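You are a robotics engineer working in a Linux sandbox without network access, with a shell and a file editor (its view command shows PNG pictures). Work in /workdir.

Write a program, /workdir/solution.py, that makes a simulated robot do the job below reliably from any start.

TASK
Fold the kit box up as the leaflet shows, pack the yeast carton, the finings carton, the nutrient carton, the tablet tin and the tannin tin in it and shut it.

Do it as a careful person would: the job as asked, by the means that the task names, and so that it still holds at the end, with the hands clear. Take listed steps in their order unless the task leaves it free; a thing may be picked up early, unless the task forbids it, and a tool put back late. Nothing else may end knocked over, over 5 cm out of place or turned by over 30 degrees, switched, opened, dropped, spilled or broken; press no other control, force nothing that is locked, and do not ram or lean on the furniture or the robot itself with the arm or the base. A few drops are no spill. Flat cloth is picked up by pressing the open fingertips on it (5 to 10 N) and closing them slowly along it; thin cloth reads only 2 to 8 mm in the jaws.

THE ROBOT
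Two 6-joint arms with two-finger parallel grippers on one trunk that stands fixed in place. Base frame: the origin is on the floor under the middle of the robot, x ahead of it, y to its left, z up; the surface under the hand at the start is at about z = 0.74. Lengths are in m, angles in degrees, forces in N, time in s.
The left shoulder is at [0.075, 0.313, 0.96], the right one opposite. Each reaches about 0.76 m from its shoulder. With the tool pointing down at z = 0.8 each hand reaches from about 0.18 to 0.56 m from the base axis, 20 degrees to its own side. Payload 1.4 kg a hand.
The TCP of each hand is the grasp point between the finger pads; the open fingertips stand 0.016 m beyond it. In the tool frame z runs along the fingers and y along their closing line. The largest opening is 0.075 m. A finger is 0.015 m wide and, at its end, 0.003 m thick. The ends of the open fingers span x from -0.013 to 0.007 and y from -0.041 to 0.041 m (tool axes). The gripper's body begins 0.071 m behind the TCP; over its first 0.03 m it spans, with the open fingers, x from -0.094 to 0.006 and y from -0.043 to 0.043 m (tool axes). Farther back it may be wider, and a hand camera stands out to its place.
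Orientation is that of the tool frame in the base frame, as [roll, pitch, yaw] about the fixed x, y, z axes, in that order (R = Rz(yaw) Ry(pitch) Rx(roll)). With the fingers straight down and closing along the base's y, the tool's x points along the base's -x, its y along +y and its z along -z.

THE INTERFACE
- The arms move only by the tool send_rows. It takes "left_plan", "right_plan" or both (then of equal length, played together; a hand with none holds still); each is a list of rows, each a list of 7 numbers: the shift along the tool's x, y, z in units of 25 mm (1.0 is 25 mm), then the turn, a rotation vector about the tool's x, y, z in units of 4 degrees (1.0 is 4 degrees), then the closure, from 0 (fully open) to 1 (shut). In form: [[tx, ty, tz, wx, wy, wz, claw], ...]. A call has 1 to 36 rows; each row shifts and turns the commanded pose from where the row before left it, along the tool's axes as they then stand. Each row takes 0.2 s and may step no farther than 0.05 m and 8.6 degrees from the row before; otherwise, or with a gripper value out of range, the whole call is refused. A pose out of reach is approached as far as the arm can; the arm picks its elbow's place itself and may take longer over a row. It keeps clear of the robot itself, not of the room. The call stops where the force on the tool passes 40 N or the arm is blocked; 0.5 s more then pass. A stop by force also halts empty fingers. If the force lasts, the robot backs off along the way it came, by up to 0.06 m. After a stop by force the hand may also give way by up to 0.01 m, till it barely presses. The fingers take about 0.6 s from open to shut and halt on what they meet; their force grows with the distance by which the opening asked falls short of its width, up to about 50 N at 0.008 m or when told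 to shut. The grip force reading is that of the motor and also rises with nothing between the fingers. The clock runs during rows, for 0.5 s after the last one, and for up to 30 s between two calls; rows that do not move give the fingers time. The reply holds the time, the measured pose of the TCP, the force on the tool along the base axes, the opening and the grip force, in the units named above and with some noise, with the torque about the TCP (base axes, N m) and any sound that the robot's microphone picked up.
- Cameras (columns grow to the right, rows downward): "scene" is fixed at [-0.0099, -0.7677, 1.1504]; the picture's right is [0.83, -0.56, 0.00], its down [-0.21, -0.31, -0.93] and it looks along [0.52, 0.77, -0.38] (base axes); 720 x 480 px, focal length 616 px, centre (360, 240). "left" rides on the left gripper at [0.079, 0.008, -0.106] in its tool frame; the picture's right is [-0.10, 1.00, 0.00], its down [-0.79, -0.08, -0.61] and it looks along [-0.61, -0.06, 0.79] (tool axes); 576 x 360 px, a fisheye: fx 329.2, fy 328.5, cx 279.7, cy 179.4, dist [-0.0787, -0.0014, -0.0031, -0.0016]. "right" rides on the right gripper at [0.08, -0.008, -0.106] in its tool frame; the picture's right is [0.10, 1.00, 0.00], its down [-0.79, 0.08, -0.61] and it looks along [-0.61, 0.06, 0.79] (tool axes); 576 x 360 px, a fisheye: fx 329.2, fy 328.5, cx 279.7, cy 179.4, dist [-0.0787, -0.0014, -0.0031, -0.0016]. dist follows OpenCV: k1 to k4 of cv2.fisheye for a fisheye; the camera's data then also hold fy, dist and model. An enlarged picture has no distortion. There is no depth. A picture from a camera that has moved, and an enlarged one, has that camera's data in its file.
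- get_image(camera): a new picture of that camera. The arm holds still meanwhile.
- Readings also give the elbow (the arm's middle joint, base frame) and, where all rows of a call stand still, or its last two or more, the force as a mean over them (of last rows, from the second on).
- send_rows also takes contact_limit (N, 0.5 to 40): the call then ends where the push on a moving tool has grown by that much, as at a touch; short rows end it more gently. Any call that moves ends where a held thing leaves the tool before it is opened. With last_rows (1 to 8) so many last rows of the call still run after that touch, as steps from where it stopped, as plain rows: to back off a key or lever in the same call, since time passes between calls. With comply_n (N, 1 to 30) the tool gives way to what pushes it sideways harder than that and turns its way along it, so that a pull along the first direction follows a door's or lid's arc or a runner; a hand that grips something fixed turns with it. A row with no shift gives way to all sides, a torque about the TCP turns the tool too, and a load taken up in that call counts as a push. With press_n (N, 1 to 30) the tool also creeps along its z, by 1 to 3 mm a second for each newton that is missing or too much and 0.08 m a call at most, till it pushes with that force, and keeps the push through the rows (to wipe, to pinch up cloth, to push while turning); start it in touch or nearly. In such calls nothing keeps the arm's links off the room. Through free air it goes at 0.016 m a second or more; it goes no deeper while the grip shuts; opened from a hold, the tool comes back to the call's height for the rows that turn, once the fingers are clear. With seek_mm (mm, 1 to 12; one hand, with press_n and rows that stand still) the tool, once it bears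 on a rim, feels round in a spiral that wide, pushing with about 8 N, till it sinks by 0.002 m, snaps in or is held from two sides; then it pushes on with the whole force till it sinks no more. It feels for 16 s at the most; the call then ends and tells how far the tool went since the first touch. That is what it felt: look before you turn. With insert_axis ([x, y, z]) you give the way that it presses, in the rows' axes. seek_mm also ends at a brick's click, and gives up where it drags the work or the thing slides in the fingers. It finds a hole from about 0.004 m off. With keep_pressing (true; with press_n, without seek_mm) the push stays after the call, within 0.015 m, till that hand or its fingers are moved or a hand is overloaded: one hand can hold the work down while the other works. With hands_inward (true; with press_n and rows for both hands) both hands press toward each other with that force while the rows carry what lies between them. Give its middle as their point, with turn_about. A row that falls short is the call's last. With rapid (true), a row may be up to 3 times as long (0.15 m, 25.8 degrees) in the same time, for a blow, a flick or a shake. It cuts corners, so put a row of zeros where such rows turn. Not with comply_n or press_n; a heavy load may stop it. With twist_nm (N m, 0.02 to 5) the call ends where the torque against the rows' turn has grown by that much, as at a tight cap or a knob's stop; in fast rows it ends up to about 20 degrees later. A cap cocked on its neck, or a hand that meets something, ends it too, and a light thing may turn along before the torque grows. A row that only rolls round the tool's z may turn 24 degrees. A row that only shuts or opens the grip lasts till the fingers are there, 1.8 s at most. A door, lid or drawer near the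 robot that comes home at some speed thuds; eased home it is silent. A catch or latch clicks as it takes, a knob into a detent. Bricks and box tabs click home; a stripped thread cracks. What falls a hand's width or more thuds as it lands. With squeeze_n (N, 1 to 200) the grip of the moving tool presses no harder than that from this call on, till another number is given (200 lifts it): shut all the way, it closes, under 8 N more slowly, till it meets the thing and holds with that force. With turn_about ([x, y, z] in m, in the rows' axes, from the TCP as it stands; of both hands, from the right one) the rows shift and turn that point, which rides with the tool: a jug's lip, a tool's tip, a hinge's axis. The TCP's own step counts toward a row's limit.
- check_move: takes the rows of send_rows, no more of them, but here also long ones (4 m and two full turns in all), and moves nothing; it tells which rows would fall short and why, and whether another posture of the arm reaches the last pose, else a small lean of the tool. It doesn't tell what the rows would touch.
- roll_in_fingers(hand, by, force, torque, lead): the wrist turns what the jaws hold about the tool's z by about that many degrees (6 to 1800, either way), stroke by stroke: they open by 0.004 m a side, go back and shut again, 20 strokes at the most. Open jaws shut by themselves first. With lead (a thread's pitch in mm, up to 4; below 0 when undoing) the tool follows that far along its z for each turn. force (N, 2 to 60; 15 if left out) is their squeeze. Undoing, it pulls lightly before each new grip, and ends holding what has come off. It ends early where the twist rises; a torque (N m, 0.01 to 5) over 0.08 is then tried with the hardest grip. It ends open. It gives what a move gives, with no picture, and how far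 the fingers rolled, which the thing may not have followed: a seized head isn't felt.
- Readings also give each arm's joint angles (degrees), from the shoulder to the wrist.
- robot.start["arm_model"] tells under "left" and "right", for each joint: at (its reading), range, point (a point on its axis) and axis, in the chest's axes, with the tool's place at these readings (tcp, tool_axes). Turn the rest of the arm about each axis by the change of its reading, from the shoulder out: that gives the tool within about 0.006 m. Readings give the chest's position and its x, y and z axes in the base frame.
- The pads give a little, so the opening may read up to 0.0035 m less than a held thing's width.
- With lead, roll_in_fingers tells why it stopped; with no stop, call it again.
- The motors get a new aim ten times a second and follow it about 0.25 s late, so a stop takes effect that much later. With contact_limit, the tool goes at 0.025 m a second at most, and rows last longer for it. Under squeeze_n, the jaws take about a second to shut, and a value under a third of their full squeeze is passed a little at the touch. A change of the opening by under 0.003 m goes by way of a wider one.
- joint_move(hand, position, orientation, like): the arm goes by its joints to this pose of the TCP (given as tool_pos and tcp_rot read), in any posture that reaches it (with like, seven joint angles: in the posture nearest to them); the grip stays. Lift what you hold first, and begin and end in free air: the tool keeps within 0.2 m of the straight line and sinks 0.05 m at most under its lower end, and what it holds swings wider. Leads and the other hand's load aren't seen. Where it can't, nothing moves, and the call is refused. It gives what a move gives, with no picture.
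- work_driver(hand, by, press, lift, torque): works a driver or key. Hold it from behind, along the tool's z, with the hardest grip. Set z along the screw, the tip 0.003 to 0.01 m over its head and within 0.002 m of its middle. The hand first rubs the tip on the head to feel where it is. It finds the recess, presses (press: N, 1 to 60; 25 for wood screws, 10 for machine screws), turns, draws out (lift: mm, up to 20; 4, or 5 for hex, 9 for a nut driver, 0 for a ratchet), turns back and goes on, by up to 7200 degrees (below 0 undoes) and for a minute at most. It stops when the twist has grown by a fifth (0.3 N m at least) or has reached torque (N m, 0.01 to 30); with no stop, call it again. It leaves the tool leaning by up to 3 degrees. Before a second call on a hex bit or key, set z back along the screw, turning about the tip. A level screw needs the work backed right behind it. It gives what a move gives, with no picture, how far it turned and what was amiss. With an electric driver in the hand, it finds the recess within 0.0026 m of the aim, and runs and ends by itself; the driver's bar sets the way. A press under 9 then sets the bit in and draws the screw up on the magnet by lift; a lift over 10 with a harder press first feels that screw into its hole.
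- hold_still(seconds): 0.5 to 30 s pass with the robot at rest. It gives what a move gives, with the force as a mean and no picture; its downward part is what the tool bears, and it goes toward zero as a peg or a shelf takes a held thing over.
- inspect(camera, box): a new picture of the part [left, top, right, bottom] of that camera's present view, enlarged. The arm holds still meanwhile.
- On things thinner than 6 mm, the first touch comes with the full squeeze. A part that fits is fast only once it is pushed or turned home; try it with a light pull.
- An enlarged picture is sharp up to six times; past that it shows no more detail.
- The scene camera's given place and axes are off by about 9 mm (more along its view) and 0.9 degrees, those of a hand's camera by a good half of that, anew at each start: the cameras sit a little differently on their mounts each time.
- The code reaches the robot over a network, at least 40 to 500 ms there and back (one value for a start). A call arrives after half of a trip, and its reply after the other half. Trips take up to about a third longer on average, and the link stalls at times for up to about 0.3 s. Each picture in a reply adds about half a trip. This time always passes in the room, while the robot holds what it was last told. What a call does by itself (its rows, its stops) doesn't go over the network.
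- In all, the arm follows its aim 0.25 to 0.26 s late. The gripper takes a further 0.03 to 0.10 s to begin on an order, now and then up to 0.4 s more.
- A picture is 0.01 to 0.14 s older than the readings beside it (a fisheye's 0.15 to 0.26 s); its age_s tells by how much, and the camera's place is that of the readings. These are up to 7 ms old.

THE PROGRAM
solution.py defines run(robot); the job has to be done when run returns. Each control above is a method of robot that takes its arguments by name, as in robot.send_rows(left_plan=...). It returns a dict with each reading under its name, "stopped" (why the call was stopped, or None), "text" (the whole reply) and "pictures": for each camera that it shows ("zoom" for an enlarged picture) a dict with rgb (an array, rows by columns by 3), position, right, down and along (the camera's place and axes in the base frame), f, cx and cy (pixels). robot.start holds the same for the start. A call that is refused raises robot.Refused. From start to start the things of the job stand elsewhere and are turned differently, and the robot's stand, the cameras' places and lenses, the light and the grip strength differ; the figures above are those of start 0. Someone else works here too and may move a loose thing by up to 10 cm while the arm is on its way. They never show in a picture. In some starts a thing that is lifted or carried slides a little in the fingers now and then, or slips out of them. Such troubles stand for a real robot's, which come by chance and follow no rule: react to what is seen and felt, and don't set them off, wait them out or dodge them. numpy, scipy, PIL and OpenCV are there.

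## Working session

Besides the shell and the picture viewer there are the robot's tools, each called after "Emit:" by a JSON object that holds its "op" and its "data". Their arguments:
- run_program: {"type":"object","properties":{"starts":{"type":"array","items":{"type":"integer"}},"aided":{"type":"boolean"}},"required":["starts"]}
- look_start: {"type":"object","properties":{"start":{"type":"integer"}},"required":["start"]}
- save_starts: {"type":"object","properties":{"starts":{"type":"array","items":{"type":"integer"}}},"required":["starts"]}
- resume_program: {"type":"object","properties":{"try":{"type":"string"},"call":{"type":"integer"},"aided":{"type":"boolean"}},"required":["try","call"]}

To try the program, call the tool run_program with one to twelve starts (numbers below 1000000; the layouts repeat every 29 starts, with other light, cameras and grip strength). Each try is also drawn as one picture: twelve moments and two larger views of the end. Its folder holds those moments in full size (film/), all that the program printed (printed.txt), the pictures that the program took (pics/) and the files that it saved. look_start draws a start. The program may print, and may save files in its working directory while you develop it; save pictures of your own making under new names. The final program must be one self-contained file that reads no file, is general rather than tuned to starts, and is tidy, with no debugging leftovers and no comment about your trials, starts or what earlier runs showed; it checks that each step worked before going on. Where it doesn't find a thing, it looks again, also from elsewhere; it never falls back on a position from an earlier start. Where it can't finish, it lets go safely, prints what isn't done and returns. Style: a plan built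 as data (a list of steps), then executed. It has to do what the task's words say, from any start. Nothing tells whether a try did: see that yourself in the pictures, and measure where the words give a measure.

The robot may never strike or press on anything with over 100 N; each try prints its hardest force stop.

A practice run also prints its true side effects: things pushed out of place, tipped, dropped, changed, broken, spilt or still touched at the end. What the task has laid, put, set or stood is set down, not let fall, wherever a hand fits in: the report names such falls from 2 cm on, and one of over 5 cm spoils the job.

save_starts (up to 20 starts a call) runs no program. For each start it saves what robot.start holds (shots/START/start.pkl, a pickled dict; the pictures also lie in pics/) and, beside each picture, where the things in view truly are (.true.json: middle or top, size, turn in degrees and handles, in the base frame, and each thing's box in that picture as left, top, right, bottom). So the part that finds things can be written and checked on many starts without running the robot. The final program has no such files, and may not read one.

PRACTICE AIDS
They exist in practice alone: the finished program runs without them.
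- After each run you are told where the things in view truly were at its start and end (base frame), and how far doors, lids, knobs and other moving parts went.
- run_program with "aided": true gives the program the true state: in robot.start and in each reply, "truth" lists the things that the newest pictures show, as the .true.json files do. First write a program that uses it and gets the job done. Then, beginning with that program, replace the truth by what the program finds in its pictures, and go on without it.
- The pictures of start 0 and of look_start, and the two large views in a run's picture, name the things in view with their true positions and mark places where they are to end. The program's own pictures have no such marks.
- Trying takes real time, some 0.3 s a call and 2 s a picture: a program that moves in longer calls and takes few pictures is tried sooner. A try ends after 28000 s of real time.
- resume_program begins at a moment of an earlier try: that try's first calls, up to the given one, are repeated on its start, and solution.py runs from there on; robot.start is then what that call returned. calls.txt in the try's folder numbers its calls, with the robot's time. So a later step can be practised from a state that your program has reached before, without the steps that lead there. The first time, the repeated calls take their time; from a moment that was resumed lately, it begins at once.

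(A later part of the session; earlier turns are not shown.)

```bash
cd /workdir/dev; cat steps.py | sed -n 1,520p
```

```text
# ---------------------------------------------------------------- ways of the hands at the box
def lifted(way, height):
    return Way(pose(position=height * UP) @ way.tool, way.opening)


def backed(way, distance):
    return Way(way.tool @ pose(position=(0, 0, -distance)), way.opening)


class Crease:
    """A crease in cross-section: the inner fingertip pins the parent panel, the outer one works the flap.

    pin is that fingertip's distance from the crease, tilt the hand's lean toward the parent.
    """

    def __init__(self, box, name, along, camera_side):
        self.frame, self.pin, self.level = box.frame(), 0.01, 0.0
        self.out = np.array([*PANELS[name][2], 0.0])
        across = np.abs(self.out[[1, 0, 2]])
        self.point = np.array([*PANELS[name][1], 0.0]) * np.abs(self.out) + along * across
        self.camera_side = camera_side * across

    def way(self, tilt, span, press=0.0, share=1.0, lift=0.0, pull=0.0, ask=None):
        """The hand with its jaws span apart; share of the press lies on the inner fingertip."""
        t = np.radians(tilt)
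        closing, pointing = np.cos(t) * self.out + np.sin(t) * UP, np.sin(t) * self.out - np.cos(t) * UP
        tool = hand(self.point - self.pin * self.out + (CARD + self.level + lift) * UP + (span / 2 + 0.003) * closing,
                    pointing, self.camera_side)
        bearing = -np.sign(tool[:3, 1] @ closing) * (span / 2 + 0.002) * (2 * share - 1)
        return Way(self.frame @ tool, span if ask is None else ask,
                   self.frame[:3, :3] @ (-press * UP - pull * self.out), [0, bearing, TIP])

    def turned(self, angle):
        """The motion (base frame) that folds the flap further by this angle."""
        return self.frame @ about(self.point + CARD / 2 * UP, np.cross(self.out, UP), angle) @ inv(self.frame)

    def sweeping(self, length, fold, lean):
        """Tilt and span at which the outer finger holds a raised flap at this angle."""
        angle = np.radians(fold)
        tilts = np.radians(np.linspace(0, lean, 50))
        t = tilts[(length - 0.012) * np.sin(angle - tilts) >= self.pin * np.sin(tilts)][-1]
        radius = self.pin * np.sin(t) / np.sin(angle - t) if angle - t > np.pi / 2 else length
        return np.degrees(t), self.pin * np.cos(t) + radius * np.cos(angle - t) - 0.0015

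    def measure(self, arm):
        """Pin, height and tilt that the hand has now."""
        tool = inv(self.frame) @ arm.tool()
        closing = tool[:3, 1] * np.sign(tool[:3, 1] @ self.out)
        corner = apply(tool, [0, 0, TIP]) - (arm.opening / 2 + 0.003) * closing
        return (self.point - corner) @ self.out, corner[2] - CARD, np.degrees(np.arcsin(closing[2]))


def hold_ways(box, point, away, lean, camera_side):
    """Shut fingertips on a point of the flat card, the hand leaning the way given (box frame); camera_side 0 is the upper side."""
    pointing, aside = -np.sin(np.radians(lean)) * away - np.cos(np.radians(lean)) * UP, camera_side * np.cross(away, UP)
    way = Way(box.frame() @ hand([*point, CARD + 0.002] + 0.012 * aside, pointing, aside if camera_side else -away), 0.0)
    return [lifted(way, 0.05), way]


def ear_ways(box, name, flat, camera_side, turns, lean, brief=False):
    """An open hand comes down over a standing ear and its outer finger sweeps the ear in; with flat, shut fingers press it on to its wall.

    The hand turns with the ear between the two angles in turns, and leans along the box's y by lean.
    """
    side, narrow = PANELS[name][0], 0.0 if flat else 0.034
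    outward, onward = np.array([*PANELS[side][2], 0.0]), np.array([*PANELS[name][2], 0.0])
    wall = about(*crease(side), min(box.angles[side] + 2, 88))
    slant = turn([-1, 0, 0], lean) @ turn(np.cross(UP, outward), 3)

    def way(fold, off=0.0, push=0.0, lift=0.0):
        opening = narrow + (0 if flat else 1.5 * off)
        yaw = slant @ turn(np.cross(outward, onward), np.clip(fold, *turns))
        tool = hand(np.zeros(3), yaw @ -UP, camera_side * yaw @ onward)
        finger = hand_points(tool, opening)
        radius = 0.037 if flat else np.interp(fold, [0, 50, 125], [0.043, 0.038, 0.05])
        height = np.interp(fold, [0, 50, 125], [0.016, 0.021, 0.015])
        finger = finger[(finger @ yaw @ UP < 0.033) & (flat | (finger @ yaw @ outward > 0))]
        frame = wall @ about(*crease(name), fold)
        normal, radial = frame[:3, 2], frame[:3, :3] @ onward
        ahead = finger @ normal
        weight = np.exp((ahead - ahead.max()) / 0.004)
        aim = apply(frame, outward * 0.126 + onward * (EAR_Y + radius))
        tip = np.linalg.solve([normal, radial, UP], [aim @ normal - ahead.max() - off,
                                                     (aim - weight @ finger / weight.sum()) @ radial, height + lift])
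        return Way(box.frame() @ pose(position=tip) @ tool, opening, box.frame()[:3, :3] @ normal * push)
    start, (end, rest) = box.angles[name], (177, 72) if flat else (127, 54)
    if brief:
        return [way(start, 0.015, lift=0.05), way(start, 0.015), way(45 + start / 2), way(90), way(end), way(rest, lift=0.05)]
    return ([way(start, 0.015, lift=0.05), way(start, 0.015), way(start, 0.005)]
            + [way(fold, 0.0, np.interp(fold, [start, start + 50, 130, 170], [0.5, 1.5, 1.5, 6])) for fold in np.linspace(start + 3, end, 16)]
            + [way(end, 0.0, 7 if flat else 1.5)] * 2
            + [way(fold) for fold in np.linspace(end, rest + 4, 5)[1:]] + [way(rest, lift=0.025), way(rest, lift=0.055)])


def wall_grip(box, name, along, camera_side, lean):
    """The way to hold a standing side wall from above."""
    outward = np.array([*PANELS[name][2], 0.0])
    tool = hand(outward * 0.124 + [0, along, CARD / 2], turn(UP, lean) @ -outward, [0, camera_side, 0])
    return Way(box.panel(name) @ tool, 0.036)


def inner_grip(box, along, camera_side, give, front, opening=0.0, pull=0.0):
    """The way to hold the standing inner wall, and to pull along it, with the front wall at this angle; the top crease gives a share of that."""
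    panel = box.panel('inner', front=front, top=box.angles['top'] - give * (front - box.angles['front']))
    return Way(panel @ hand([along, INNER_END + 0.024, CARD / 2], [0, 1, 0], [camera_side, 0, 0]), opening, -pull * panel[:3, 1])


class Front:
    """The front wall, or its part beyond the top crease, in cross-section: u runs outward from the crease, z up from it.

    The outer fingertip bears on the wall at radius; push is a learnt outward force on top of the expected one.
    """
    LEAN, STEEP, STRADDLE = 45, 58, 0.038

    def __init__(self, box, along, camera_side, hinge=-END_Y):
        self.frame, self.along, self.camera_side, self.hinge = box.frame(), along, camera_side, hinge
        self.radius, self.push, self.opening = 0.037, 0.0, 0.066 if hinge == -END_Y else 0.03

    def way(self, tip, lean, opening, force=(0, 0), ask=None):
        """The hand, leaning outward, with the end of its outer finger's pad at tip (u, z)."""
        t = np.radians(lean)
        u, z = np.array(tip) - opening / 2 * np.array([np.cos(t), -np.sin(t)])
        tool = hand([self.along, self.hinge - u, z + CARD / 2], [0, np.sin(t), -np.cos(t)], [self.camera_side, 0, 0])
        return Way(self.frame @ tool, opening if ask is None else ask, self.frame[:3, :3] @ [0, -force[0], force[1]])

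    def pad(self, arm):
        """Points (u, z) along the outer finger's pad, from its end."""
        tool = inv(self.frame) @ arm.tool()
        pad = apply(tool, [[0, -np.sign(tool[1, 1]) * arm.opening / 2, TIP - s] for s in np.arange(0, 0.04, 0.001)])
        return self.hinge - pad[:, 1], pad[:, 2] - CARD / 2

    def height(self, arm):
        return self.pad(arm)[1][0]

    def measure(self, arm):
        """The angle at which the outer finger holds the wall, and its tip's radius."""
        u, z = self.pad(arm)
        radius = np.hypot(u, z)
        return np.degrees(np.arctan2(z, u) + CARD / 2 / radius)[radius < max(0.056, radius[0] + 1e-6)].max(), radius[0]

    def raising(self, angle, rest):
        """The outer finger, under the wall's far edge, holds it at this angle."""
        lean = np.interp(angle, [50, 80], [self.LEAN, self.STEEP])
        tip = self.radius * heading(angle) if angle + lean > 90 else 0.056 * heading(angle) - (0.056 - self.radius) * heading(90 - lean)
        tip -= CARD / 2 * heading(angle + 90)
        force = 0.19 * np.clip((angle - rest) / 30, 0, 1) / np.interp(angle, [42, 50], [0.056, self.radius])
        force = (force - self.push) * heading(angle + 90)
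        return self.way((tip.real, max(tip.imag, 0.0065)), lean, self.opening, (force.real, force.imag))

    def nearing(self, rest):
        way = self.raising(rest, rest)
        return [Way(pose(position=self.frame[:3, :3] @ [0, -back, rise]) @ way.tool, way.opening)
                for back, rise in ((0.04, 0.075), (0.028, 0.02), (0.014, 0.0))]

    def astride(self, span, ask, height, press=0.0, lean=0.0):
        return self.way((span / 2 - 0.003, height), lean, span, (0, -press), ask=ask)

    @staticmethod
    def upright(lean):
        """The wall is kept short of upright, or the ears' corners would prop the inner wall."""
        return np.interp(lean, [6, 48], [76, 82])

    def rolling(self, lean, depth=0.0, press=0.0):
        """The hand straightens about its outer fingertip, so that the inner one rolls the inner wall in."""
        height = self.radius - depth
        force = np.interp(lean, [6, 20, 45], [0, -1, -4]) + self.push, np.interp(lean, [6, 20, 50], [-10, -7, 0]) - press
        return self.way((CARD / 2 + height * np.cos(np.radians(self.upright(lean))), height), lean,
                        np.interp(lean, [12, 30, self.STEEP], [self.STRADDLE, 0.037, 0.043]), force)


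class Lid:
    """The lid, pushed from behind by the shut fingers.

    camera is the hand's turn about its fingers, swing its turn about the vertical.
    """
    FOOT, FAR, NEAR, TOP = 0.166, 0.125, 0.05, 0.095      # where the fingertips bear, along the card from the lid's crease

    def __init__(self, box, camera, swing):
        self.box, self.camera, self.swing = box, camera, swing

    def way(self, back, lid, radius, push=0.0, against=0.0, off=0.0):
        """against is the other hand's push on the flap, which this one takes up."""
        name, end = ('flap', FLAP_END) if LID_Y + radius > FLAP_Y else ('lid', FLAP_Y)
        panel = panel_frames({**self.box.angles, 'back': back, 'lid': lid})[name]
        slant = turn(UP, self.swing) @ turn([-1, 0, 0], np.interp(back + lid, [60, 150], [55, 35]))
        tool = hand(np.zeros(3), slant @ -UP, slant @ turn(UP, self.camera) @ [0, -1, 0])
        edges = np.vstack([finger_edges(tool, 0.0), hand_points(tool, 0.0)]) @ panel[:3, :3]
        facing = (edges[:, 1] < end - LID_Y - radius) & (np.abs(edges[:, 0]) < WING_X)
        tip = apply(panel, [0, LID_Y + radius, -edges[facing, 2].max() - off])
        force = panel[:3, :3] @ [0, -0.18 * push * (name == 'lid'), push] - against * np.array([0, 0.8, np.interp(lid, [60, 80], [0.4, 0.75])])
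        return Way(self.box.frame() @ pose(position=tip) @ tool, 0.0, self.box.frame()[:3, :3] @ force)

    def path(self, *marks):
        """Ways through marks (back, lid, radius, push), the first left out."""
        ways = []
        for a, b in zip(np.array(marks), np.array(marks[1:])):
            count = int(max(abs(b[:2].sum() - a[:2].sum()) / 3, abs(b[2] - a[2]) / 0.012)) + 2
            ways += [self.way(*mark) for mark in np.linspace(a, b, count + 1)[1:]]
        return ways

    def nearing(self, back, lid, radius):
        way = self.way(back, lid, radius, off=0.008)
        behind = Way(pose(position=self.box.frame()[:3, 1] * 0.045 + 0.005 * UP) @ way.tool, way.opening)
        return [lifted(behind, 0.05), behind, way]

    def prising(self):
        """The flat lid is lifted by a push at its flap's foot, far enough to leave a gap under it."""
        back, lid = self.box.angles['back'], self.box.angles['lid']
        return [(back, lid, self.FOOT, 0), (back, lid, self.FOOT, 3.5), (17, 13, self.FOOT, 3.5), (40, 16, self.FOOT, 2.5)]

    def raising(self):
        back, lid = self.box.angles['back'], self.box.angles['lid']
        first = (back, lid, np.interp(back + lid, [8, 25], [0.139, self.FAR]), 0)
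        return [first, (max(back + 8, 58), max(lid, 10), self.FAR, 1.5), (92, max(lid + 5, 16), self.NEAR, 4)]

    def shutting(self):
        return self.raising() + [(92, 38, self.NEAR, 6.5), (92, 58, self.NEAR, 6.5)]

    def pressing(self):
        return [(90, 75, self.TOP, 0), (90, 90, self.TOP, 0)]

    def measure(self, arm):
        """The angle at which the fingertips hold the lid on the upright back wall."""
        _, y, z = apply(inv(self.box.frame()) @ arm.tool(), [0, 0, TIP]) - [0, END_Y, WALL + CARD / 2]
        return np.degrees(np.arctan2(-y, z) + 0.0045 / np.hypot(y, z))


class Tuck:
    """The back of one finger catches the flap's edge and carries it down behind the front wall, like a shoehorn.

    Places in the cross-section are complex numbers, y + iz.
    """
    OPEN, CATCH, RADIUS, LOWEST = 0.04, 0.012, 0.144, -5
    HINGE = 0.083 + 0.0503j

    def __init__(self, box, along, camera_side):
        self.box, self.along, self.camera_side = box, along, camera_side
        self.more = 0.0      # learnt push, on top of the expected one
        self.take(back=90, lid=60)

    def take(self, **angles):
        self.frame = self.box.frame()
        self.first = self.polar(complex(*apply(panel_frames({**self.box.angles, **angles})['flap'], [0, FLAP_END, 0.001])[1:]))

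    def polar(self, point):
        return abs(point - self.HINGE), np.degrees(np.angle(-np.conj(point - self.HINGE)))

    def finger(self, point, lean, opening, depth, force):
        """The finger on the side that the hand points to, with its back on this point, depth short of its end."""
        down, across = heading(lean - 90), heading(lean)
        tip = point + depth * down - (opening / 2 + np.interp(depth, TIP - FINGER[:, 0], FINGER[:, 2])) * across
        tool = hand([self.along, tip.real, tip.imag], [0, down.real, down.imag], [self.camera_side, 0, 0])
        return Way(self.frame @ tool, opening, self.frame[:3, :3] @ [0, force.real, force.imag],
                   [0, np.sign(tool[1, 1]) * opening / 2, TIP - depth])

    def stage(self, share):
        """The flap edge's radius and elevation about the lid's crease at this share of the way, and the force on it."""
        radius, elevation = self.first
        bent = 1 - (1 - share) ** 2.5
        elevation += (self.LOWEST - elevation) * share
        force = (5.5 + self.more) * bent * heading(-elevation)
        return radius + (self.RADIUS - radius) * bent, elevation, force

    def way(self, share, off=0.0):
        radius, elevation, force = self.stage(share)
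        return self.finger(self.HINGE - (radius + off) * heading(-elevation), np.clip(29 - elevation, 0, 30), self.OPEN, self.CATCH, force)
< truncated lines 269-272 >
        return self.finger(point, 28, self.OPEN, 0.0, pull * heading(118))

    def lid(self, share):
        """The lid's angle at this share of the way."""
        radius, elevation, _ = self.stage(share)
        length, flap = FLAP_Y - LID_Y, FLAP_END - FLAP_Y
        return 90 - elevation - np.degrees(np.arccos(min(1, (length ** 2 + radius ** 2 - flap ** 2) / (2 * length * radius))))

    def measure(self, arm):
        """The radius and elevation that the finger's catching point has."""
        tool = inv(self.frame) @ arm.tool()
        return self.polar(complex(*apply(tool, [0, np.sign(tool[1, 1]) * (arm.opening / 2 + 0.0064), TIP - self.CATCH])[1:]))


def heading(degrees):
    return np.exp(1j * np.radians(degrees))


ROLLED = {'front': 90, 'top': 88, 'inner': 92, 'front ear+': 90, 'front ear-': 90, 'side+': 89, 'side-': 89}
SHUT = {'back': 88, 'lid': 92}
# name: its width, the places along its crease to work at, the farthest that it is bent
FLAPS = {'side+': (0.0485, (0.0, -0.025, 0.025), 140), 'side-': (0.0485, (0.0, -0.025, 0.025), 140),
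         'wing+': (0.04, (0.222, 0.205), 140), 'wing-': (0.04, (0.222, 0.205), 140),
         'flap': (0.04, (0.0, -0.03, 0.03), 108), 'top': (0.0543, (0.018, -0.018, 0.036, -0.036), 140), 'front': (0.0525, (0.018, -0.018), 60)}


# ---------------------------------------------------------------- the work
# how a hand may hold the card down: lean, swing, camera side
HOLDS = [(lean, swing, side) for lean, swings, sides in ((20, (0, 30, -20), (1, -1, 0)), (26, (0, 15, -15), (0,)), (32, (0, 30, -20), (1, -1)), (45, (0, 20, -20), (1, -1)))
         for swing in swings for side in sides]
GOOD = 0.15      # ease beyond this is of no use
SLANTS = np.array([hand(np.zeros(3), [a, b, -1], turn(UP, yaw) @ [1, 0, 0])
                   for a, b, yaw in itertools.product(*[np.linspace(-0.8, 0.8, 5)] * 2, range(0, 360, 30))])


class Option:
    """One way for an arm to do a piece of work, as a few of its poses."""

    def __init__(self, arm, ways, box, touch=(), cost=0.0, margin=0.0, **how):
        self.arm, self.ways, self.cost, self.how = arm, ways, cost, how
        self.cap = GOOD
        self.keep_off(panel_slabs(box, touch), margin)

    def keep_off(self, slabs, margin=0.0):
        skin, links = skin_points(self.ways), Room.postures(self.arm, self.ways)[1][:, GIRTH > 0]
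        self.cap = min([self.cap] + [10 * min(slab.distance(skin).min(), slab.distance(links).min() - GIRTH.max()) - 10 * margin + 0.02
                                     for slab in slabs])

    def rate(self, room, motions=np.eye(4)[None]):
        return np.minimum(room.ease(self.arm, self.ways, motions), self.cap) - self.cost


class Pairs:
    """Holds for one arm and works for the other, rated as the best two whose hands keep clear of each other."""

    def __init__(self, holds, works):
        self.holds, self.works = holds, works
        pressing = np.array([[hand_points(lifted(hold.ways[-1], -sink).tool, 0.0) for sink in (0.0, 0.07)] for hold in holds])
        gaps = [cKDTree(np.vstack([hand_points(way.tool, way.opening) for way in work.ways])).query(pressing)[0].min((1, 2)) for work in works]
        self.apart = 10 * (np.array(gaps) - 0.025) + 0.04

    def rate(self, room, motions):
        holds = np.array([hold.rate(room, motions) for hold in self.holds])
        return np.max([np.minimum(work.rate(room, motions), np.minimum(holds, apart[:, None]).max(0))
                       for work, apart in zip(self.works, self.apart)], 0)


class Job:
    def __init__(self, robot, mover, box):
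        self.robot, self.mover, self.box, self.room = robot, mover, box, Room()
        self.left, self.right = mover.arms['left'], mover.arms['right']
        self.arms, self.tried = (self.right, self.left), Counter()

    # ---- getting about
    def other(self, arm):
        return self.right if arm is self.left else self.left

    def cloud(self, arm):
        return self.room.postures(arm, [Way(arm.tool(), arm.opening)])[1]

    def travel(self, arm, way, margin=0.008):
        """Up, over and down to a way in free air, by the lowest route that is clear of the box by this margin."""
        mover, here, other = self.mover, self.mover.here(arm), self.cloud(self.other(arm))
        slabs, routes = panel_slabs(self.box), []
        for clear in (0.05, 0.085, 0.12, 0.16, 0.2, 0.24):
            ends = [lifted(w, max(0.0, self.box.table + clear - hand_points(w.tool, w.opening)[:, 2].min())) for w in (here, way)]
            first, last = (arm.solve(w.tool, seed_for(arm, w.tool))[0] for w in ends)
            route = [Way(arm.chain.forward(first + (last - first) * s), way.opening) for s in np.linspace(0.04, 0.96, 16)]
            points = self.room.postures(arm, route)[1]
            ease = min([0.1, self.room.ease(arm, route)[0] + 0.03, self.room.apart(points, other),
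                        10 * (points[..., 2].min() - self.box.table - 0.02)]
                       + [10 * ((slab.distance(points) - GIRTH).min() - margin) for slab in slabs])
            routes.append((ease - 0.3 * clear, first, last))
            if ease > 0.06:
                break
        _, first, last = max(routes, key=lambda route: route[0])
        if gap(here.tool, arm.chain.forward(first))[0] > 0.003:
            mover.line(arm, Way(arm.chain.forward(first), here.opening), free=True)
        mover.swing(arm, last, way.opening)
        if gap(way.tool, arm.chain.forward(last))[0] > 0.002:
            mover.line(arm, way, 0.012, free=True)

    def park(self, arm):
        """Draw the arm up and aside."""
        way = Way(hand([0.29, 0.5 if arm is self.left else -0.52, self.box.table + 0.18], -UP, [-1, 0, 0]), arm.asked)
        if gap(way.tool, arm.tool())[0] > 0.03:
            self.travel(arm, way)

    def make_way(self, option):
        """Park the other arm if it is in this option's way."""
        other = self.other(option.arm)
        if self.room.apart(self.room.postures(option.arm, option.ways)[1], self.cloud(other)) < 0.7:
            self.park(other)

    def best(self, options):
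        return max(options, key=lambda option: option.rate(self.room)[0])

    def best_pair(self, holds, works):
        """The hold and the work, for one arm each, that go best together."""
        rates = {option: option.rate(self.room)[0] for option in holds + works}
        clouds = {option: self.room.postures(option.arm, [option.ways[-1], lifted(option.ways[-1], -0.07)] if option in holds else option.ways)[1]
                  for option in rates}
        best = (-np.inf, None, None)
        for hold, work in sorted(itertools.product(holds, works), key=lambda pair: -min(rates[pair[0]], rates[pair[1]])):
            least, both = min(rates[hold], rates[work]), 0.05 * (rates[hold] + rates[work])
            if least + both > best[0]:
                score = min(least, self.room.apart(clouds[hold], clouds[work]) - hold.cost - work.cost) + both
                best = max(best, (score, hold, work), key=lambda pair: pair[0])
        self.robot.say('pair', best[0], rates[best[1]], rates[best[2]])
        return best[1:]

    # ---- looking
    def view(self, arm, target, distances, worth):
        """Take the hand's camera to the free place round the target that is worth the most; returns its picture and pose."""
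        slants = SLANTS[SLANTS[:, 2, :3] @ SIGHT < -0.62]
        tools, eye = np.concatenate([slants] * len(distances)), [Way(np.eye(4), FULL_OPENING)]
        tools[:, :3, 3] = target - np.concatenate([slants[:, :3, :3] @ (distance * SIGHT + arm.seat[:3, 3]) for distance in distances])
        points, other = self.room.postures(arm, eye, tools)[1], self.cloud(self.other(arm))[0]
        gaps = [slab.distance(points) - GIRTH - 0.03 for slab in panel_slabs(self.box)] + [points[..., 2] - self.box.table - 0.07]
        gaps += [cKDTree(other[part]).query(points)[0] - GIRTH - GIRTH[part].max() - 0.05 for part in (GIRTH == 0, GIRTH > 0)]
        ease = np.minimum(self.room.ease(arm, eye, tools) - 0.08, 10 * np.hstack(gaps).min(1))
        score = 20 * np.minimum(ease, 0) - 0.35 * np.abs(arm.chain.inverse(tools)[0] - arm.joints()).max(1)
        near = np.argsort(-score)[:max(10, min(150, (ease > -0.03).sum()))]
        best = near[np.argmax(score[near] + worth(tools[near] @ arm.mount()))]
        self.travel(arm, Way(tools[best], FULL_OPENING))
        return self.robot.get_image(camera=arm.side)['pictures'][arm.side], arm.camera()

    def sight(self, arm, hinges, earlier):
        """A sighting of the box that shows these hinges well, from another side than the earlier ones."""
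        box, blockers = self.box, self.cloud(self.other(arm))[0]
        middles = [apply(box.panel(name), [*np.mean(PANELS[name][3], 0), 0]) for name in hinges or ['floor']]
        target = 0.6 * np.mean(middles, 0) + 0.4 * apply(box.frame(), [0, 0, 0.02])

        def worth(cameras):
            apart = [np.linalg.norm(cameras[:, :3, 3] - sighting.camera[:3, 3], axis=1) for sighting in earlier]
            return view_worth(box, hinges, arm.lens, cameras, blockers) + 7 * np.min(apart + [np.full(len(cameras), 0.22)], 0)
        return Sighting(*self.view(arm, target, (0.27, 0.33), worth), self.cloud(arm)[0], blockers)

    def locate(self, arm, expected=()):
        """Look at the box from two or more places, till its place and its angles are sure; expected holds those just worked on."""
        box, sightings = self.box, []
        box.angles.update(expected)
        before, hinges = copy.deepcopy(box), [name for name in expected if name not in box.fixed]
        for count in range(1, 6):
            sightings.append(self.sight(arm, hinges, sightings))
            if count > 1:
                fit, sure = fit_box(before, sightings, expected)
                box.place = fit.place
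                box.angles.update(zip(HINGES, fit.angles))
                self.robot.say('fit', fit.agreement, sure, fit.doubtful())
                hinges = fit.doubtful() or hinges
                if sure and not fit.doubtful() or count > 3 and fit.agreement > 0.33:
                    break

    # ---- moving the box to where the arms work well
    def motions(self):
        """Shifts and turns of the box that keep it on the free table, and what each costs."""
        centre, points = self.box.frame()[:3, 3], footprint(self.box)
        steps = np.array(list(itertools.product(np.arange(-0.14, 0.15, 0.02), np.arange(-0.12, 0.25, 0.03), range(-40, 41, 10))))
        turns = Rotation.from_euler('z', steps[:, 2:], degrees=True).as_matrix()
        motions = np.tile(np.eye(4), (len(steps), 1, 1))
        motions[:, :3, :3], motions[:, :3, 3] = turns, centre + steps * [1, 1, 0] - turns @ centre
        moved = points @ turns.transpose(0, 2, 1) + motions[:, None, :3, 3]
        now, end = self.room.margin(points).min(), self.room.margin(moved).min(1)
        fits = (end >= min(now, 0.01)) & (self.room.margin((moved + points) / 2).min(1) >= min(now, 0.01) - 0.005)
        fits &= centre[0] + steps[:, 0] >= min(centre[0], self.room.edge + 0.085)
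        length, beyond = np.linalg.norm(steps * [1, 1, 0.002], axis=1), np.maximum(0, self.room.edge + 0.01 - moved[..., 0].min(1))
        cost = np.where(length > 1e-6, 0.03 + 0.2 * length, 0.0) + 2 * np.maximum(0, 0.03 - end) + 0.7 * beyond
        return motions[fits], cost[fits]

    def arrange(self, *needs):
        """Move the box, if need be more than once, to where all needs are best met; each need is a list of options."""
        first = inv(self.box.frame())

        def rate(motions):
            moved = motions @ self.box.frame() @ first
            return np.min([np.max([option.rate(self.room, moved) for option in need], 0) for need in needs], 0)
        for enough in (0.07, 0.02, -0.02):
            if rate(np.eye(4)[None])[0] > enough and self.room.margin(footprint(self.box)).min() > enough / 9:
                return
            grips = [grip for grip in self.slide_options() + self.drag_options() if grip.rate(self.room)[0] + grip.cost > -0.05]
            if not grips:
                return
            motions, cost = self.motions()
            turned = motions[:, 0, 0] < 0.999
            holds = np.array([np.minimum(grip.rate(self.room, motions), grip.rate(self.room)) - 9 * turned * (grip.how['move'] == self.drag)
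                              for grip in grips])
            chosen = np.argmax(np.minimum(rate(motions), np.where(holds.max(0) > -0.15, holds.max(0) + 0.12, -9)) - cost)
            self.robot.say('arrange', rate(np.eye(4)[None]), rate(motions[[chosen]]), (apply(motions[chosen], self.box.frame()[:3, 3]) - self.box.frame()[:3, 3]) * 1000, np.degrees(rotvec(motions[chosen][:3, :3])[2]))
            if np.allclose(motions[chosen], np.eye(4)):
                return
            grip, motion = grips[np.argmax(holds[:, chosen])], motions[chosen]
            self.park(self.other(grip.arm))
            grip.how['move'](grip, motion)
            self.box.set_frame(motion @ self.box.frame())
            self.locate(grip.arm)

    def slide_options(self):
        """Ways to move the box by a side wall that stands free of the lid."""
        return [Option(arm, [backed(way, 0.04), way], self.box, (name,), abs(lean) / 1000, move=self.slide)
                for name in ('side+', 'side-') if self.box.angles[name] > 50 and self.lid_angle() < 80
                for arm, side, lean in itertools.product(self.arms, (1, -1), (0, -30, 30))
                for way in [wall_grip(self.box, name, 0.0, side, lean)]]

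    def drag_options(self):
        """Ways to shift the empty box with the open fingertips pressed on its floor."""
        if self.box.angles['back'] > 25:
            return []
        flat = max(self.box.angles['side+'], self.box.angles['side-']) < 50
        ways = [Way(self.box.frame() @ hand([x, 0.055 if flat else 0.015, CARD], -UP, turn(UP, yaw) @ [1, 0, 0]), 0.07 if flat else 0.05)
                for x, yaw in itertools.product((0.0, -0.04, 0.04), range(0, 360, 90 if flat else 45))]
        return [Option(arm, [lifted(way, 0.04), way], self.box, (), 0.0 if flat else 0.12, move=self.drag) for arm in self.arms for way in ways]

    def drag(self, grip, motion):
        arm, mover, (above, way) = grip.arm, self.mover, grip.ways
        self.travel(arm, above)
        mover.line(arm, lifted(way, 0.006), 0.012, free=True)
        start, end = Way(way.tool, way.opening, -6 * UP), Way(motion @ way.tool, way.opening, -6 * UP)
        mover.follow(arm, [lifted(way, 0.002), Way(way.tool, way.opening, -3 * UP), start])
        shift = (end.tool - start.tool)[:3, 3]
        start.force = end.force = start.force + 2 * shift / (np.linalg.norm(shift) + 0.005)
        mover.follow(arm, between(start, end, 0.008, 2.5), rest=3)
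        self.let_up(arm)

    def take_wall(self, grip):
        arm, (above, way) = grip.arm, grip.ways[:2]
        self.travel(arm, above)
        self.mover.line(arm, way, 0.012, free=True)
```

```bash
cd /workdir/dev; cat steps.py | sed -n 520,860p
```

```text
        self.mover.line(arm, way, 0.012, free=True)
        self.mover.trim(arm, 0.002)
        self.squeeze(arm, Way(way.tool, 0.0), 20)

    def leave_wall(self, arm, way):
        self.mover.follow(arm, [way], rest=4)
        self.mover.line(arm, backed(way, 0.05), free=True)

    def slide(self, grip, motion):
        arm, mover, way = grip.arm, self.mover, grip.ways[1]
        self.take_wall(grip)
        start, end = Way(lifted(way, 0.003).tool, 0.0), Way(motion @ lifted(way, 0.003).tool, 0.0)
        mover.follow(arm, [start] + between(start, end, 0.01, 3), rest=2)
        mover.trim(arm, 0.003, 1)
        self.leave_wall(arm, Way(motion @ way.tool, way.opening))

    # ---- folding a flap with one hand
    def flap_options(self, name):
        options = []
        for arm, along, side, lean in itertools.product(self.arms, FLAPS[name][1], (1, -1), (42, 36, 30) if name == 'top' else (49, 42, 35)):
            if name in ('top', 'front') and along * side < 0:
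                continue
            c = Crease(self.box, name, along, side)
            ways = [c.way(0, 0.06, lift=0.045), c.way(-6, 0.06), c.way(lean + 2, 0.045), c.way(lean, 0.003)]
            if name == 'front':
                c.pin = -0.014
                ways = [c.way(0, FULL_OPENING, lift=0.06), c.way(-6, 0.06), c.way(lean + 2, 0.053)]
            elif self.folded(name) > 66:
                c.pin, lean = FLAPS[name][0] + 0.006, min(lean, 42)
                ways[2:] = [c.way(lean - 4, 0.05), c.way(lean - 4, 0.02)]
            touch = {'top': ('top', 'inner'), 'front': ('front', 'top', 'inner', 'front ear+', 'front ear-')}.get(name, (name,))
            kind = (name, arm.side, along, side)
            cost = (42 - lean) / 300 if name == 'top' else (49 - lean) / 140 + abs(along - np.mean(FLAPS[name][1])) / 3
            options.append(Option(arm, ways, self.box, touch, cost + 0.012 * self.tried[kind], crease=c, lean=lean, kind=kind))
        return options

    def squeeze(self, arm, way, force):
        self.mover.follow(arm, [way], rest=6, squeeze_n=force)

    def stroke(self, arm, name, crease, lean):
        """Grip a flap between its edge and its crease, and lean the hand toward the parent panel."""
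        mover, length, rest = self.mover, FLAPS[name][0], self.folded(name)
        flat, reach = rest < 20, length * np.cos(np.radians(rest))
        crease.frame, crease.level, crease.pin = self.box.frame(), 0.0, 0.009
        wide = reach + crease.pin + 0.008 + min(rest, 30) / 10000
        if name == 'front':
            crease.pin, wide = -0.014, FULL_OPENING
            mover.line(arm, crease.way(-2.8, wide, lift=0.014), free=True)
            crease.pin = 0.011
        mover.line(arm, crease.way(-2.8, wide, lift=0.007), 0.006, free=True)
        mover.trim(arm)
        mover.follow(arm, [crease.way(-2.8, wide, lift=0.003), crease.way(-2.8, wide, lift=0.001)]
                     + [crease.way(-2.8, wide, force, 0.4) for force in (3, 3, 6, 12)])
        press, share = (21, 0.8 if name == 'front' else 0.45) if flat else (14, 0.7)
        crease.pin, crease.level, tilt = crease.measure(arm)
        arm.rebase(crease.way(tilt, wide))
        mover.follow(arm, [crease.way(tilt, wide, press, share)])
        press -= np.clip(arm.force[2] - press - 1, 0, 6)
        crease.pin, ask = 0.003, reach - (0.005 if name == 'top' and flat else 0.007 if rest < 25 else 0.01)
        self.squeeze(arm, crease.way(tilt, reach - 0.002, press, share, pull=2 * flat, ask=ask), 20)
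        while flat and arm.opening > reach + 0.001 and share > 0.2:
            share -= 0.16
            mover.follow(arm, [crease.way(tilt, reach - 0.002, press, share, ask=ask)], rest=3)
        leaned = 0
        crease.pin, span = crease.measure(arm)[0], arm.opening
        if not flat or span > reach - 0.0055:
            leaned = min(lean, FLAPS[name][2] - np.degrees(np.arccos(min(1, span / length))))
            mover.follow(arm, [crease.way(tilt, span, press, 0.8, pull=2 * flat, ask=ask)]
                         + [crease.way(tilt + t, span, press - t * (press - 10) / 50, 1, pull=2 * flat, ask=ask)
                            for t in np.linspace(2, leaned + 3, 10)])
        if name not in ('top', 'front') and rest > 16:
            leaned, ask = self.close_on(arm, name, crease, leaned, lean, ask)
        (crease.pin, height, tilt), span = crease.measure(arm), arm.opening
        if span < 0.006:
            back, held = -6, arm.tool()
            mover.follow(arm, [Way(crease.turned(t - tilt) @ held, 0.0, -3 * UP) for t in np.linspace(tilt, back, 8)])
        else:
            back = max(0.0, leaned - 22 - rest / 3)
            mover.follow(arm, [crease.way(t, span, 6, ask=ask) for t in np.linspace(leaned, back, 7)])
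        crease.level = max(crease.level, min(crease.measure(arm)[1], 0.02))
        crease.pin, wide = crease.measure(arm)[0], span + 0.024
        crease.pin += 0.008
        mover.follow(arm, [crease.way(back, span + (wide - span) * s, lift=lift, ask=min(wide, FULL_OPENING))
                           for s, lift in ((0.4, 0.002), (1, 0.006), (1, 0.012))]
                     + [crease.way(back * (1 - s), wide, lift=0.012 + 0.036 * s, ask=min(wide, FULL_OPENING)) for s in (0.25, 0.5, 0.75, 1)])

    def close_on(self, arm, name, crease, leaned, lean, ask):
        """Close the jaws step by step, so that the outer one sweeps the flap up; returns the hand's lean and the opening asked."""
        length, _, farthest = FLAPS[name]
        crease.pin = crease.measure(arm)[0]
        while arm.opening > 0.005:
            span, held, ask = arm.opening, ask, max(0.0, min(ask - 0.004, arm.opening - 0.012))
            crease.pin += 0.001
            tilts = np.linspace(leaned, min(lean, farthest - np.degrees(np.arccos(ask / length))), 4)[1:]
            if tilts[-1] < leaned:
                self.mover.follow(arm, [crease.way(t, span, 9, ask=held) for t in tilts])
            leaned = tilts[-1]
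            self.squeeze(arm, crease.way(leaned + 1, max(0.003, ask + 0.003), 9, ask=ask), 30)
            if arm.opening > span - 0.004:
                break
        return leaned, ask

    def overfold(self, arm, name, crease, lean):
        """Pin the parent panel well inside the crease and close the jaws, so that the flap goes far past upright."""
        mover, length, rest = self.mover, FLAPS[name][0], self.folded(name)
        crease.frame, crease.level, crease.pin = self.box.frame(), 0.0, length + 0.007
        tilts = np.linspace(14, max(14, crease.sweeping(length, rest, lean)[0] - 6), 20)
        pins = (0.072 - length * np.cos(np.radians(rest - tilts))) / np.cos(np.radians(tilts))
        tilt = tilts[(pins >= crease.pin) | (tilts == tilts[0])][-1]
        crease.pin = min(crease.pin, pins[tilts == tilt][0])
        mover.line(arm, crease.way(0, FULL_OPENING, lift=0.06), free=True)
        mover.follow(arm, [crease.way(tilt * s, FULL_OPENING, lift=0.006 + 0.054 * (1 - s)) for s in np.linspace(0.15, 1, 7)], free=True)
        mover.follow(arm, [crease.way(tilt, FULL_OPENING, lift=0.002)] + [crease.way(tilt, FULL_OPENING, force) for force in (3, 8, 14)])
        crease.pin = crease.measure(arm)[0]

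        def holding(fold):
            return crease.way(*crease.sweeping(length, fold, lean), np.interp(fold, [110, 150], [14, 22]), np.interp(fold, [120, 165], [1, 0.4]))
        first = next(fold for fold in np.arange(rest + 5, 122, 3) if fold > 112 or crease.sweeping(length, fold, lean)[1] < FULL_OPENING)
        if mover.follow(arm, between(mover.here(arm), holding(first)) + [holding(fold) for fold in np.linspace(first, 122, 4)[1:]], squeeze_n=25):
            mover.follow(arm, [holding(122)] * 2)
        crease.pin = crease.measure(arm)[0]
        for fold in (145, 160, 170):
            self.squeeze(arm, holding(fold), 25)
        crease.pin = crease.measure(arm)[0]
        mover.follow(arm, [crease.way(t, min(span, FULL_OPENING), 5) for t, span in
                           [crease.sweeping(length, fold, lean) for fold in (135, 115, 95)] + [(22, FULL_OPENING), (15, FULL_OPENING)]]
                     + [crease.way(15 * (1 - s), FULL_OPENING, lift=0.06 * s) for s in (0.1, 0.25, 0.5, 0.75, 1)])

    def folded(self, name):
        return self.box.angles[name] + (self.box.angles['inner'] if name == 'top' else 0)

    def fold_flap(self, name, least):
        """Crease a flap, stroke by stroke, till it rests at this angle or more."""
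        for _ in range(16):
            rest = self.folded(name)
            if rest > least:
                return True
            self.arrange(self.flap_options(name))
            option = self.best(self.flap_options(name))
            arm, crease, lean = option.arm, option.how['crease'], option.how['lean']
            self.robot.say(name, option.how['kind'], lean, option.rate(self.room))
            self.make_way(option)
            self.travel(arm, option.ways[0])
            if rest > 66:
                self.overfold(arm, name, crease, lean)
                least, expected = least - 1, max(rest, 88)
            else:
                self.stroke(arm, name, crease, lean)
                expected = max(rest, min(rest + 15 if rest < 16 else 75, 0.55 * FLAPS[name][2]))
            self.locate(arm, {'top': expected - self.box.angles['inner'], 'inner': self.box.angles['inner']} if name == 'top' else {name: expected})
            if self.folded(name) < rest + 3:
                self.tried[option.how['kind']] += 1
                least -= rest > least - 6
        return False

    def fold_sides(self, least):
        """The side wall that is the easier to get at comes first; the box can then be moved by it."""
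        names = sorted(('side+', 'side-'), key=lambda name: -self.best(self.flap_options(name)).rate(self.room)[0])
        return all(self.fold_flap(name, least) for name in names)

    # ---- work for two hands
    def arm_at(self, end):
        """The arm on whose side the box's back (1) or front (-1) lies."""
        return self.left if end * np.cos(self.box.place[2]) > 0 else self.right

    def hold_options(self, end, points, holds=HOLDS):
        arm, options = self.arm_at(end), []
        for point, (lean, swing, side) in itertools.product(points, holds):
            away, kind = turn(UP, swing if arm is self.left else -swing) @ [0, end, 0], (arm.side, lean, swing, side)
            options.append(Option(arm, hold_ways(self.box, point, away, lean, side), self.box, (), lean / 5000 + 0.04 * self.tried[kind],
                                  0.007, kind=kind))
        best = max(option.cap - option.cost for option in options)
        return [option for option in options if option.cap - option.cost > best - 0.1]

    def hold_down(self, hold, force, above=0.012):
        """Press the shut fingertips on the flat card; tells whether they got there."""
        def at(lift, press=0.0):
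            return Way(lifted(hold.ways[-1], lift).tool, 0.0, [0, 0, -press])
        arm = hold.arm
        self.robot.say('hold', hold.how, hold.cap, apply(inv(self.box.frame()) @ hold.ways[-1].tool, [0, 0, TIP]) * 1000)
        self.make_way(hold)
        self.travel(arm, at(above))
        stopped = self.mover.follow(arm, [at(lift) for lift in np.arange(above - 0.006, 0.004, -0.006)]
                                    + [at(0.002), at(0, 3), at(0, 3), at(0, force / 2), at(0, force)], rest=2)
        if not stopped and abs(arm.force[2] - force) > 3:
            self.mover.follow(arm, [at(0, 2 * force - arm.force[2])], rest=2)
        miss = apply(arm.tool(), [0, 0, TIP]) - apply(hold.ways[-1].tool, [0, 0, TIP])
        if stopped or miss[2] > 0.009 or np.linalg.norm(miss) > 0.022:
            self.robot.say('hold failed', miss * 1000)
            self.tried[hold.how.get('kind')] += 1
            self.let_up(arm)
            self.locate(arm)
            return False
        return True

    def let_up(self, arm):
        here = arm.tool()
        away = unit(UP - here[:3, 2])
        self.mover.follow(arm, [Way(pose(position=away * lift) @ here, arm.asked) for lift in (0.004, 0.012, 0.03, 0.05, 0.07)])

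    def ear_options(self, name, flat):
        """Ways for the arm at the ear's end of the box to turn it."""
        options, end = [], PANELS[name][2][1]
        spans = ((90, 150), (90, 90), (150, 150), (45, 45)) if flat else ((0, 90), (25, 90), (0, 55), (25, 55))
        for side, (rank, turns), lean in itertools.product((1, -1), enumerate(spans), (0, 20, 32, 41)):
            how = (flat, side, turns, lean * end)
            options.append(Option(self.arm_at(end), ear_ways(self.box, name, *how, True), self.box, (name, PANELS[name][0])[:1 + flat],
                                  rank / 80 + lean / 700 + 0.03 * self.tried[name, how], how=how))
        return options

    def turn_ear(self, name, least=62):
        """One hand holds the floor down, the other sweeps the ear in."""
        flat = least > 70

        def holds():
            return self.hold_options(-PANELS[name][2][1], [(0, y) for y in (-0.055, -0.025, 0.0, 0.025, 0.055)])
        for attempt in range(6):
            if self.box.angles[name] > least - 2 * attempt:
                return True
            self.arrange([Pairs(holds(), self.ear_options(name, flat))])
            hold, work = self.best_pair(holds(), self.ear_options(name, flat))
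            arm = work.arm
            self.robot.say(name, arm.side, work.how['how'], work.cap)
            if not self.hold_down(hold, 18):
                continue
            self.tried[name, work.how['how']] += 1
            self.travel(arm, work.ways[0])
            ways = ear_ways(self.box, name, *work.how['how'])
            self.mover.line(arm, ways[1], 0.012, free=True)
            self.mover.follow(arm, ways[2:8])
            self.mover.follow(arm, ways[8:-6])
            self.mover.follow(arm, ways[-6:])
            self.let_up(hold.arm)
            self.park(hold.arm)
            self.locate(arm, {name: 93 if flat else 68})
        return self.box.angles[name] > least - 10

    def front_options(self, hinge, rest, ends):
        """Ways for the arm before the box to get a finger under a wall; ends gives the poses that follow."""
        options = []
        for side, along in itertools.product((1, -1), (0.0, -0.025, 0.025) if hinge == -END_Y else (-0.045, -0.03, 0.03, 0.045)):
            front = Front(self.box, along, side, hinge)
            options.append(Option(self.arm_at(-1), front.nearing(rest)[::2] + ends(front), self.box,
                                  ('inner', 'top', 'front', 'front ear+', 'front ear-'), abs(along) * (hinge == -END_Y), front=front))
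        return options

    def pulling_options(self):
        return [Option(self.arm_at(-1), [inner_grip(self.box, along, side, give, front, 0.03) for front in (0, 52)], self.box,
                       ('inner', 'top', 'front'), abs(along) + (give - 0.2) / 4, how=(along, side, give))
                for side, along, give in itertools.product((1, -1), (0.0, -0.025, 0.025), (0.2, 0.45))]

    def pull_front(self):
        """Lift the front wall off the table by the inner wall that stands on it."""
        mover, work, rest = self.mover, self.best(self.pulling_options()), self.box.angles['front']
        arm = work.arm
        self.robot.say('pull', work.how, work.rate(self.room))

        def grip(*how):
            return inner_grip(self.box, *work.how['how'], *how)
        self.travel(arm, backed(grip(rest, 0.036), 0.04))
        mover.line(arm, grip(rest, 0.036), 0.01, free=True)
        self.squeeze(arm, grip(rest), 45)
        mover.follow(arm, [grip(front, 0.0, np.interp(front, [rest, 20], [2, 5.5])) for front in np.linspace(rest + 3, 54, 13)], rest=2)
        mover.follow(arm, [grip(front, 0.0, (front - 30) / 6) for front in np.linspace(50, 30, 6)] + [grip(30, 0.036)], rest=4)
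        mover.line(arm, backed(grip(30, 0.036), 0.04), free=True)
        self.locate(arm, {'front': 28, 'top': self.box.angles['top'], 'inner': self.box.angles['inner']})

    def steer(self, arm, front, goal):
        """Correct the push by how far the wall is off its goal; returns the wall's angle."""
        angle, radius = front.measure(arm)
        front.push = np.clip(front.push + (angle - goal) * 0.1, -5, 5)
        self.robot.say('   goal', goal, 'est', angle, 'r', radius * 1000, 'push', front.push)
        return angle

    def hold_for(self, places, holds, works, *needs):
        """The arm behind the box holds the card down at one of the places, for one of the works; returns that work, or None."""
        self.arrange([Pairs(self.hold_options(1, places, holds), works())], *needs)
        hold, work = self.best_pair(self.hold_options(1, places, holds), works())
        return work if self.hold_down(hold, 20) else None

    def push_up(self, work, rest, goal):
        """Get a finger under the wall and push it up to the goal."""
        arm, front, angle = work.arm, work.how['front'], rest
        front.frame = self.box.frame()
        self.robot.say('push up', front.along, front.camera_side)
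        self.travel(arm, front.nearing(rest)[0])
        for way in front.nearing(rest)[1:]:
            self.mover.line(arm, way, 0.01, free=True)
        for mark in np.arange(goal, rest + 12, -13)[::-1]:
            self.mover.follow(arm, [front.raising(a, rest) for a in np.linspace(angle, mark, int((mark - angle) / 4) + 2)[1:]])
            angle = mark
            self.steer(arm, front, mark)
        return arm, front

    def crease_top(self, least):
        """Bend the crease at the front wall's top; a push square to the inner wall leaves that wall's own crease as it is."""
        for attempt in range(4):
            if self.folded('top') > least - 2 * attempt or not self.fold_flap('top', 13):
                break
            rest, goal = self.folded('top'), 118 + 3 * attempt
            work = self.hold_for([(x, -0.106) for x in (0.0, 0.01, -0.01)], [hold for hold in HOLDS if not hold[2] or hold[0] > 30],
                                 lambda: self.front_options(TOP_Y, rest, lambda front: [front.raising(80, rest), front.raising(goal, rest)]))
            if not work:
                continue
            arm, front = self.push_up(work, rest, goal)
            for _ in range(2):
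                if self.steer(arm, front, goal) < goal - 5:
                    self.mover.follow(arm, [front.raising(goal, rest)] * 2)
            front.push = 0.0
            self.mover.follow(arm, [front.raising(angle, 70) for angle in np.linspace(goal, 58, 10)] + front.nearing(55)[1::-1])
            self.let_up(self.other(arm))
            self.park(self.other(arm))
            self.locate(arm, {'top': 64 - self.box.angles['inner'], 'inner': self.box.angles['inner']})
        return self.folded('top') > least - 8

    def roll_front(self):
        """Raise the front wall, roll its inner wall in and lock the tabs."""
        angles = self.box.angles

        def works():
            return self.front_options(-END_Y, max(angles['front'], 25), lambda front: [front.rolling(front.STEEP), front.rolling(30), front.rolling(2, 0.015)])
        for attempt in range(7):
            if 'front' in self.box.fixed or attempt > 2 and not self.fold_flap('front', 15):
                break
            work = self.hold_for([(0, y) for y in (-0.015, 0.005, 0.025, 0.05)], HOLDS, works, *[self.pulling_options()] * int(angles['front'] < 15))
            if not work:
                continue
            if angles['front'] < 15:
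                self.pull_front()
            if angles['front'] < 15:
                self.let_up(self.other(work.arm))
                continue
            arm, front = work.arm, work.how['front']
            if angles['front'] > 78 and self.folded('top') > 155:
                self.travel(arm, front.astride(0.018, 0.04, 0.075))
                self.mover.line(arm, front.astride(0.018, 0.04, 0.02), 0.01)
                locked = self.lock_front(arm, front)
            else:
                self.mover.clicks = 0
                self.push_up(work, angles['front'], 80)
                locked = self.straddle(arm, front) and self.lock_front(arm, front)
```

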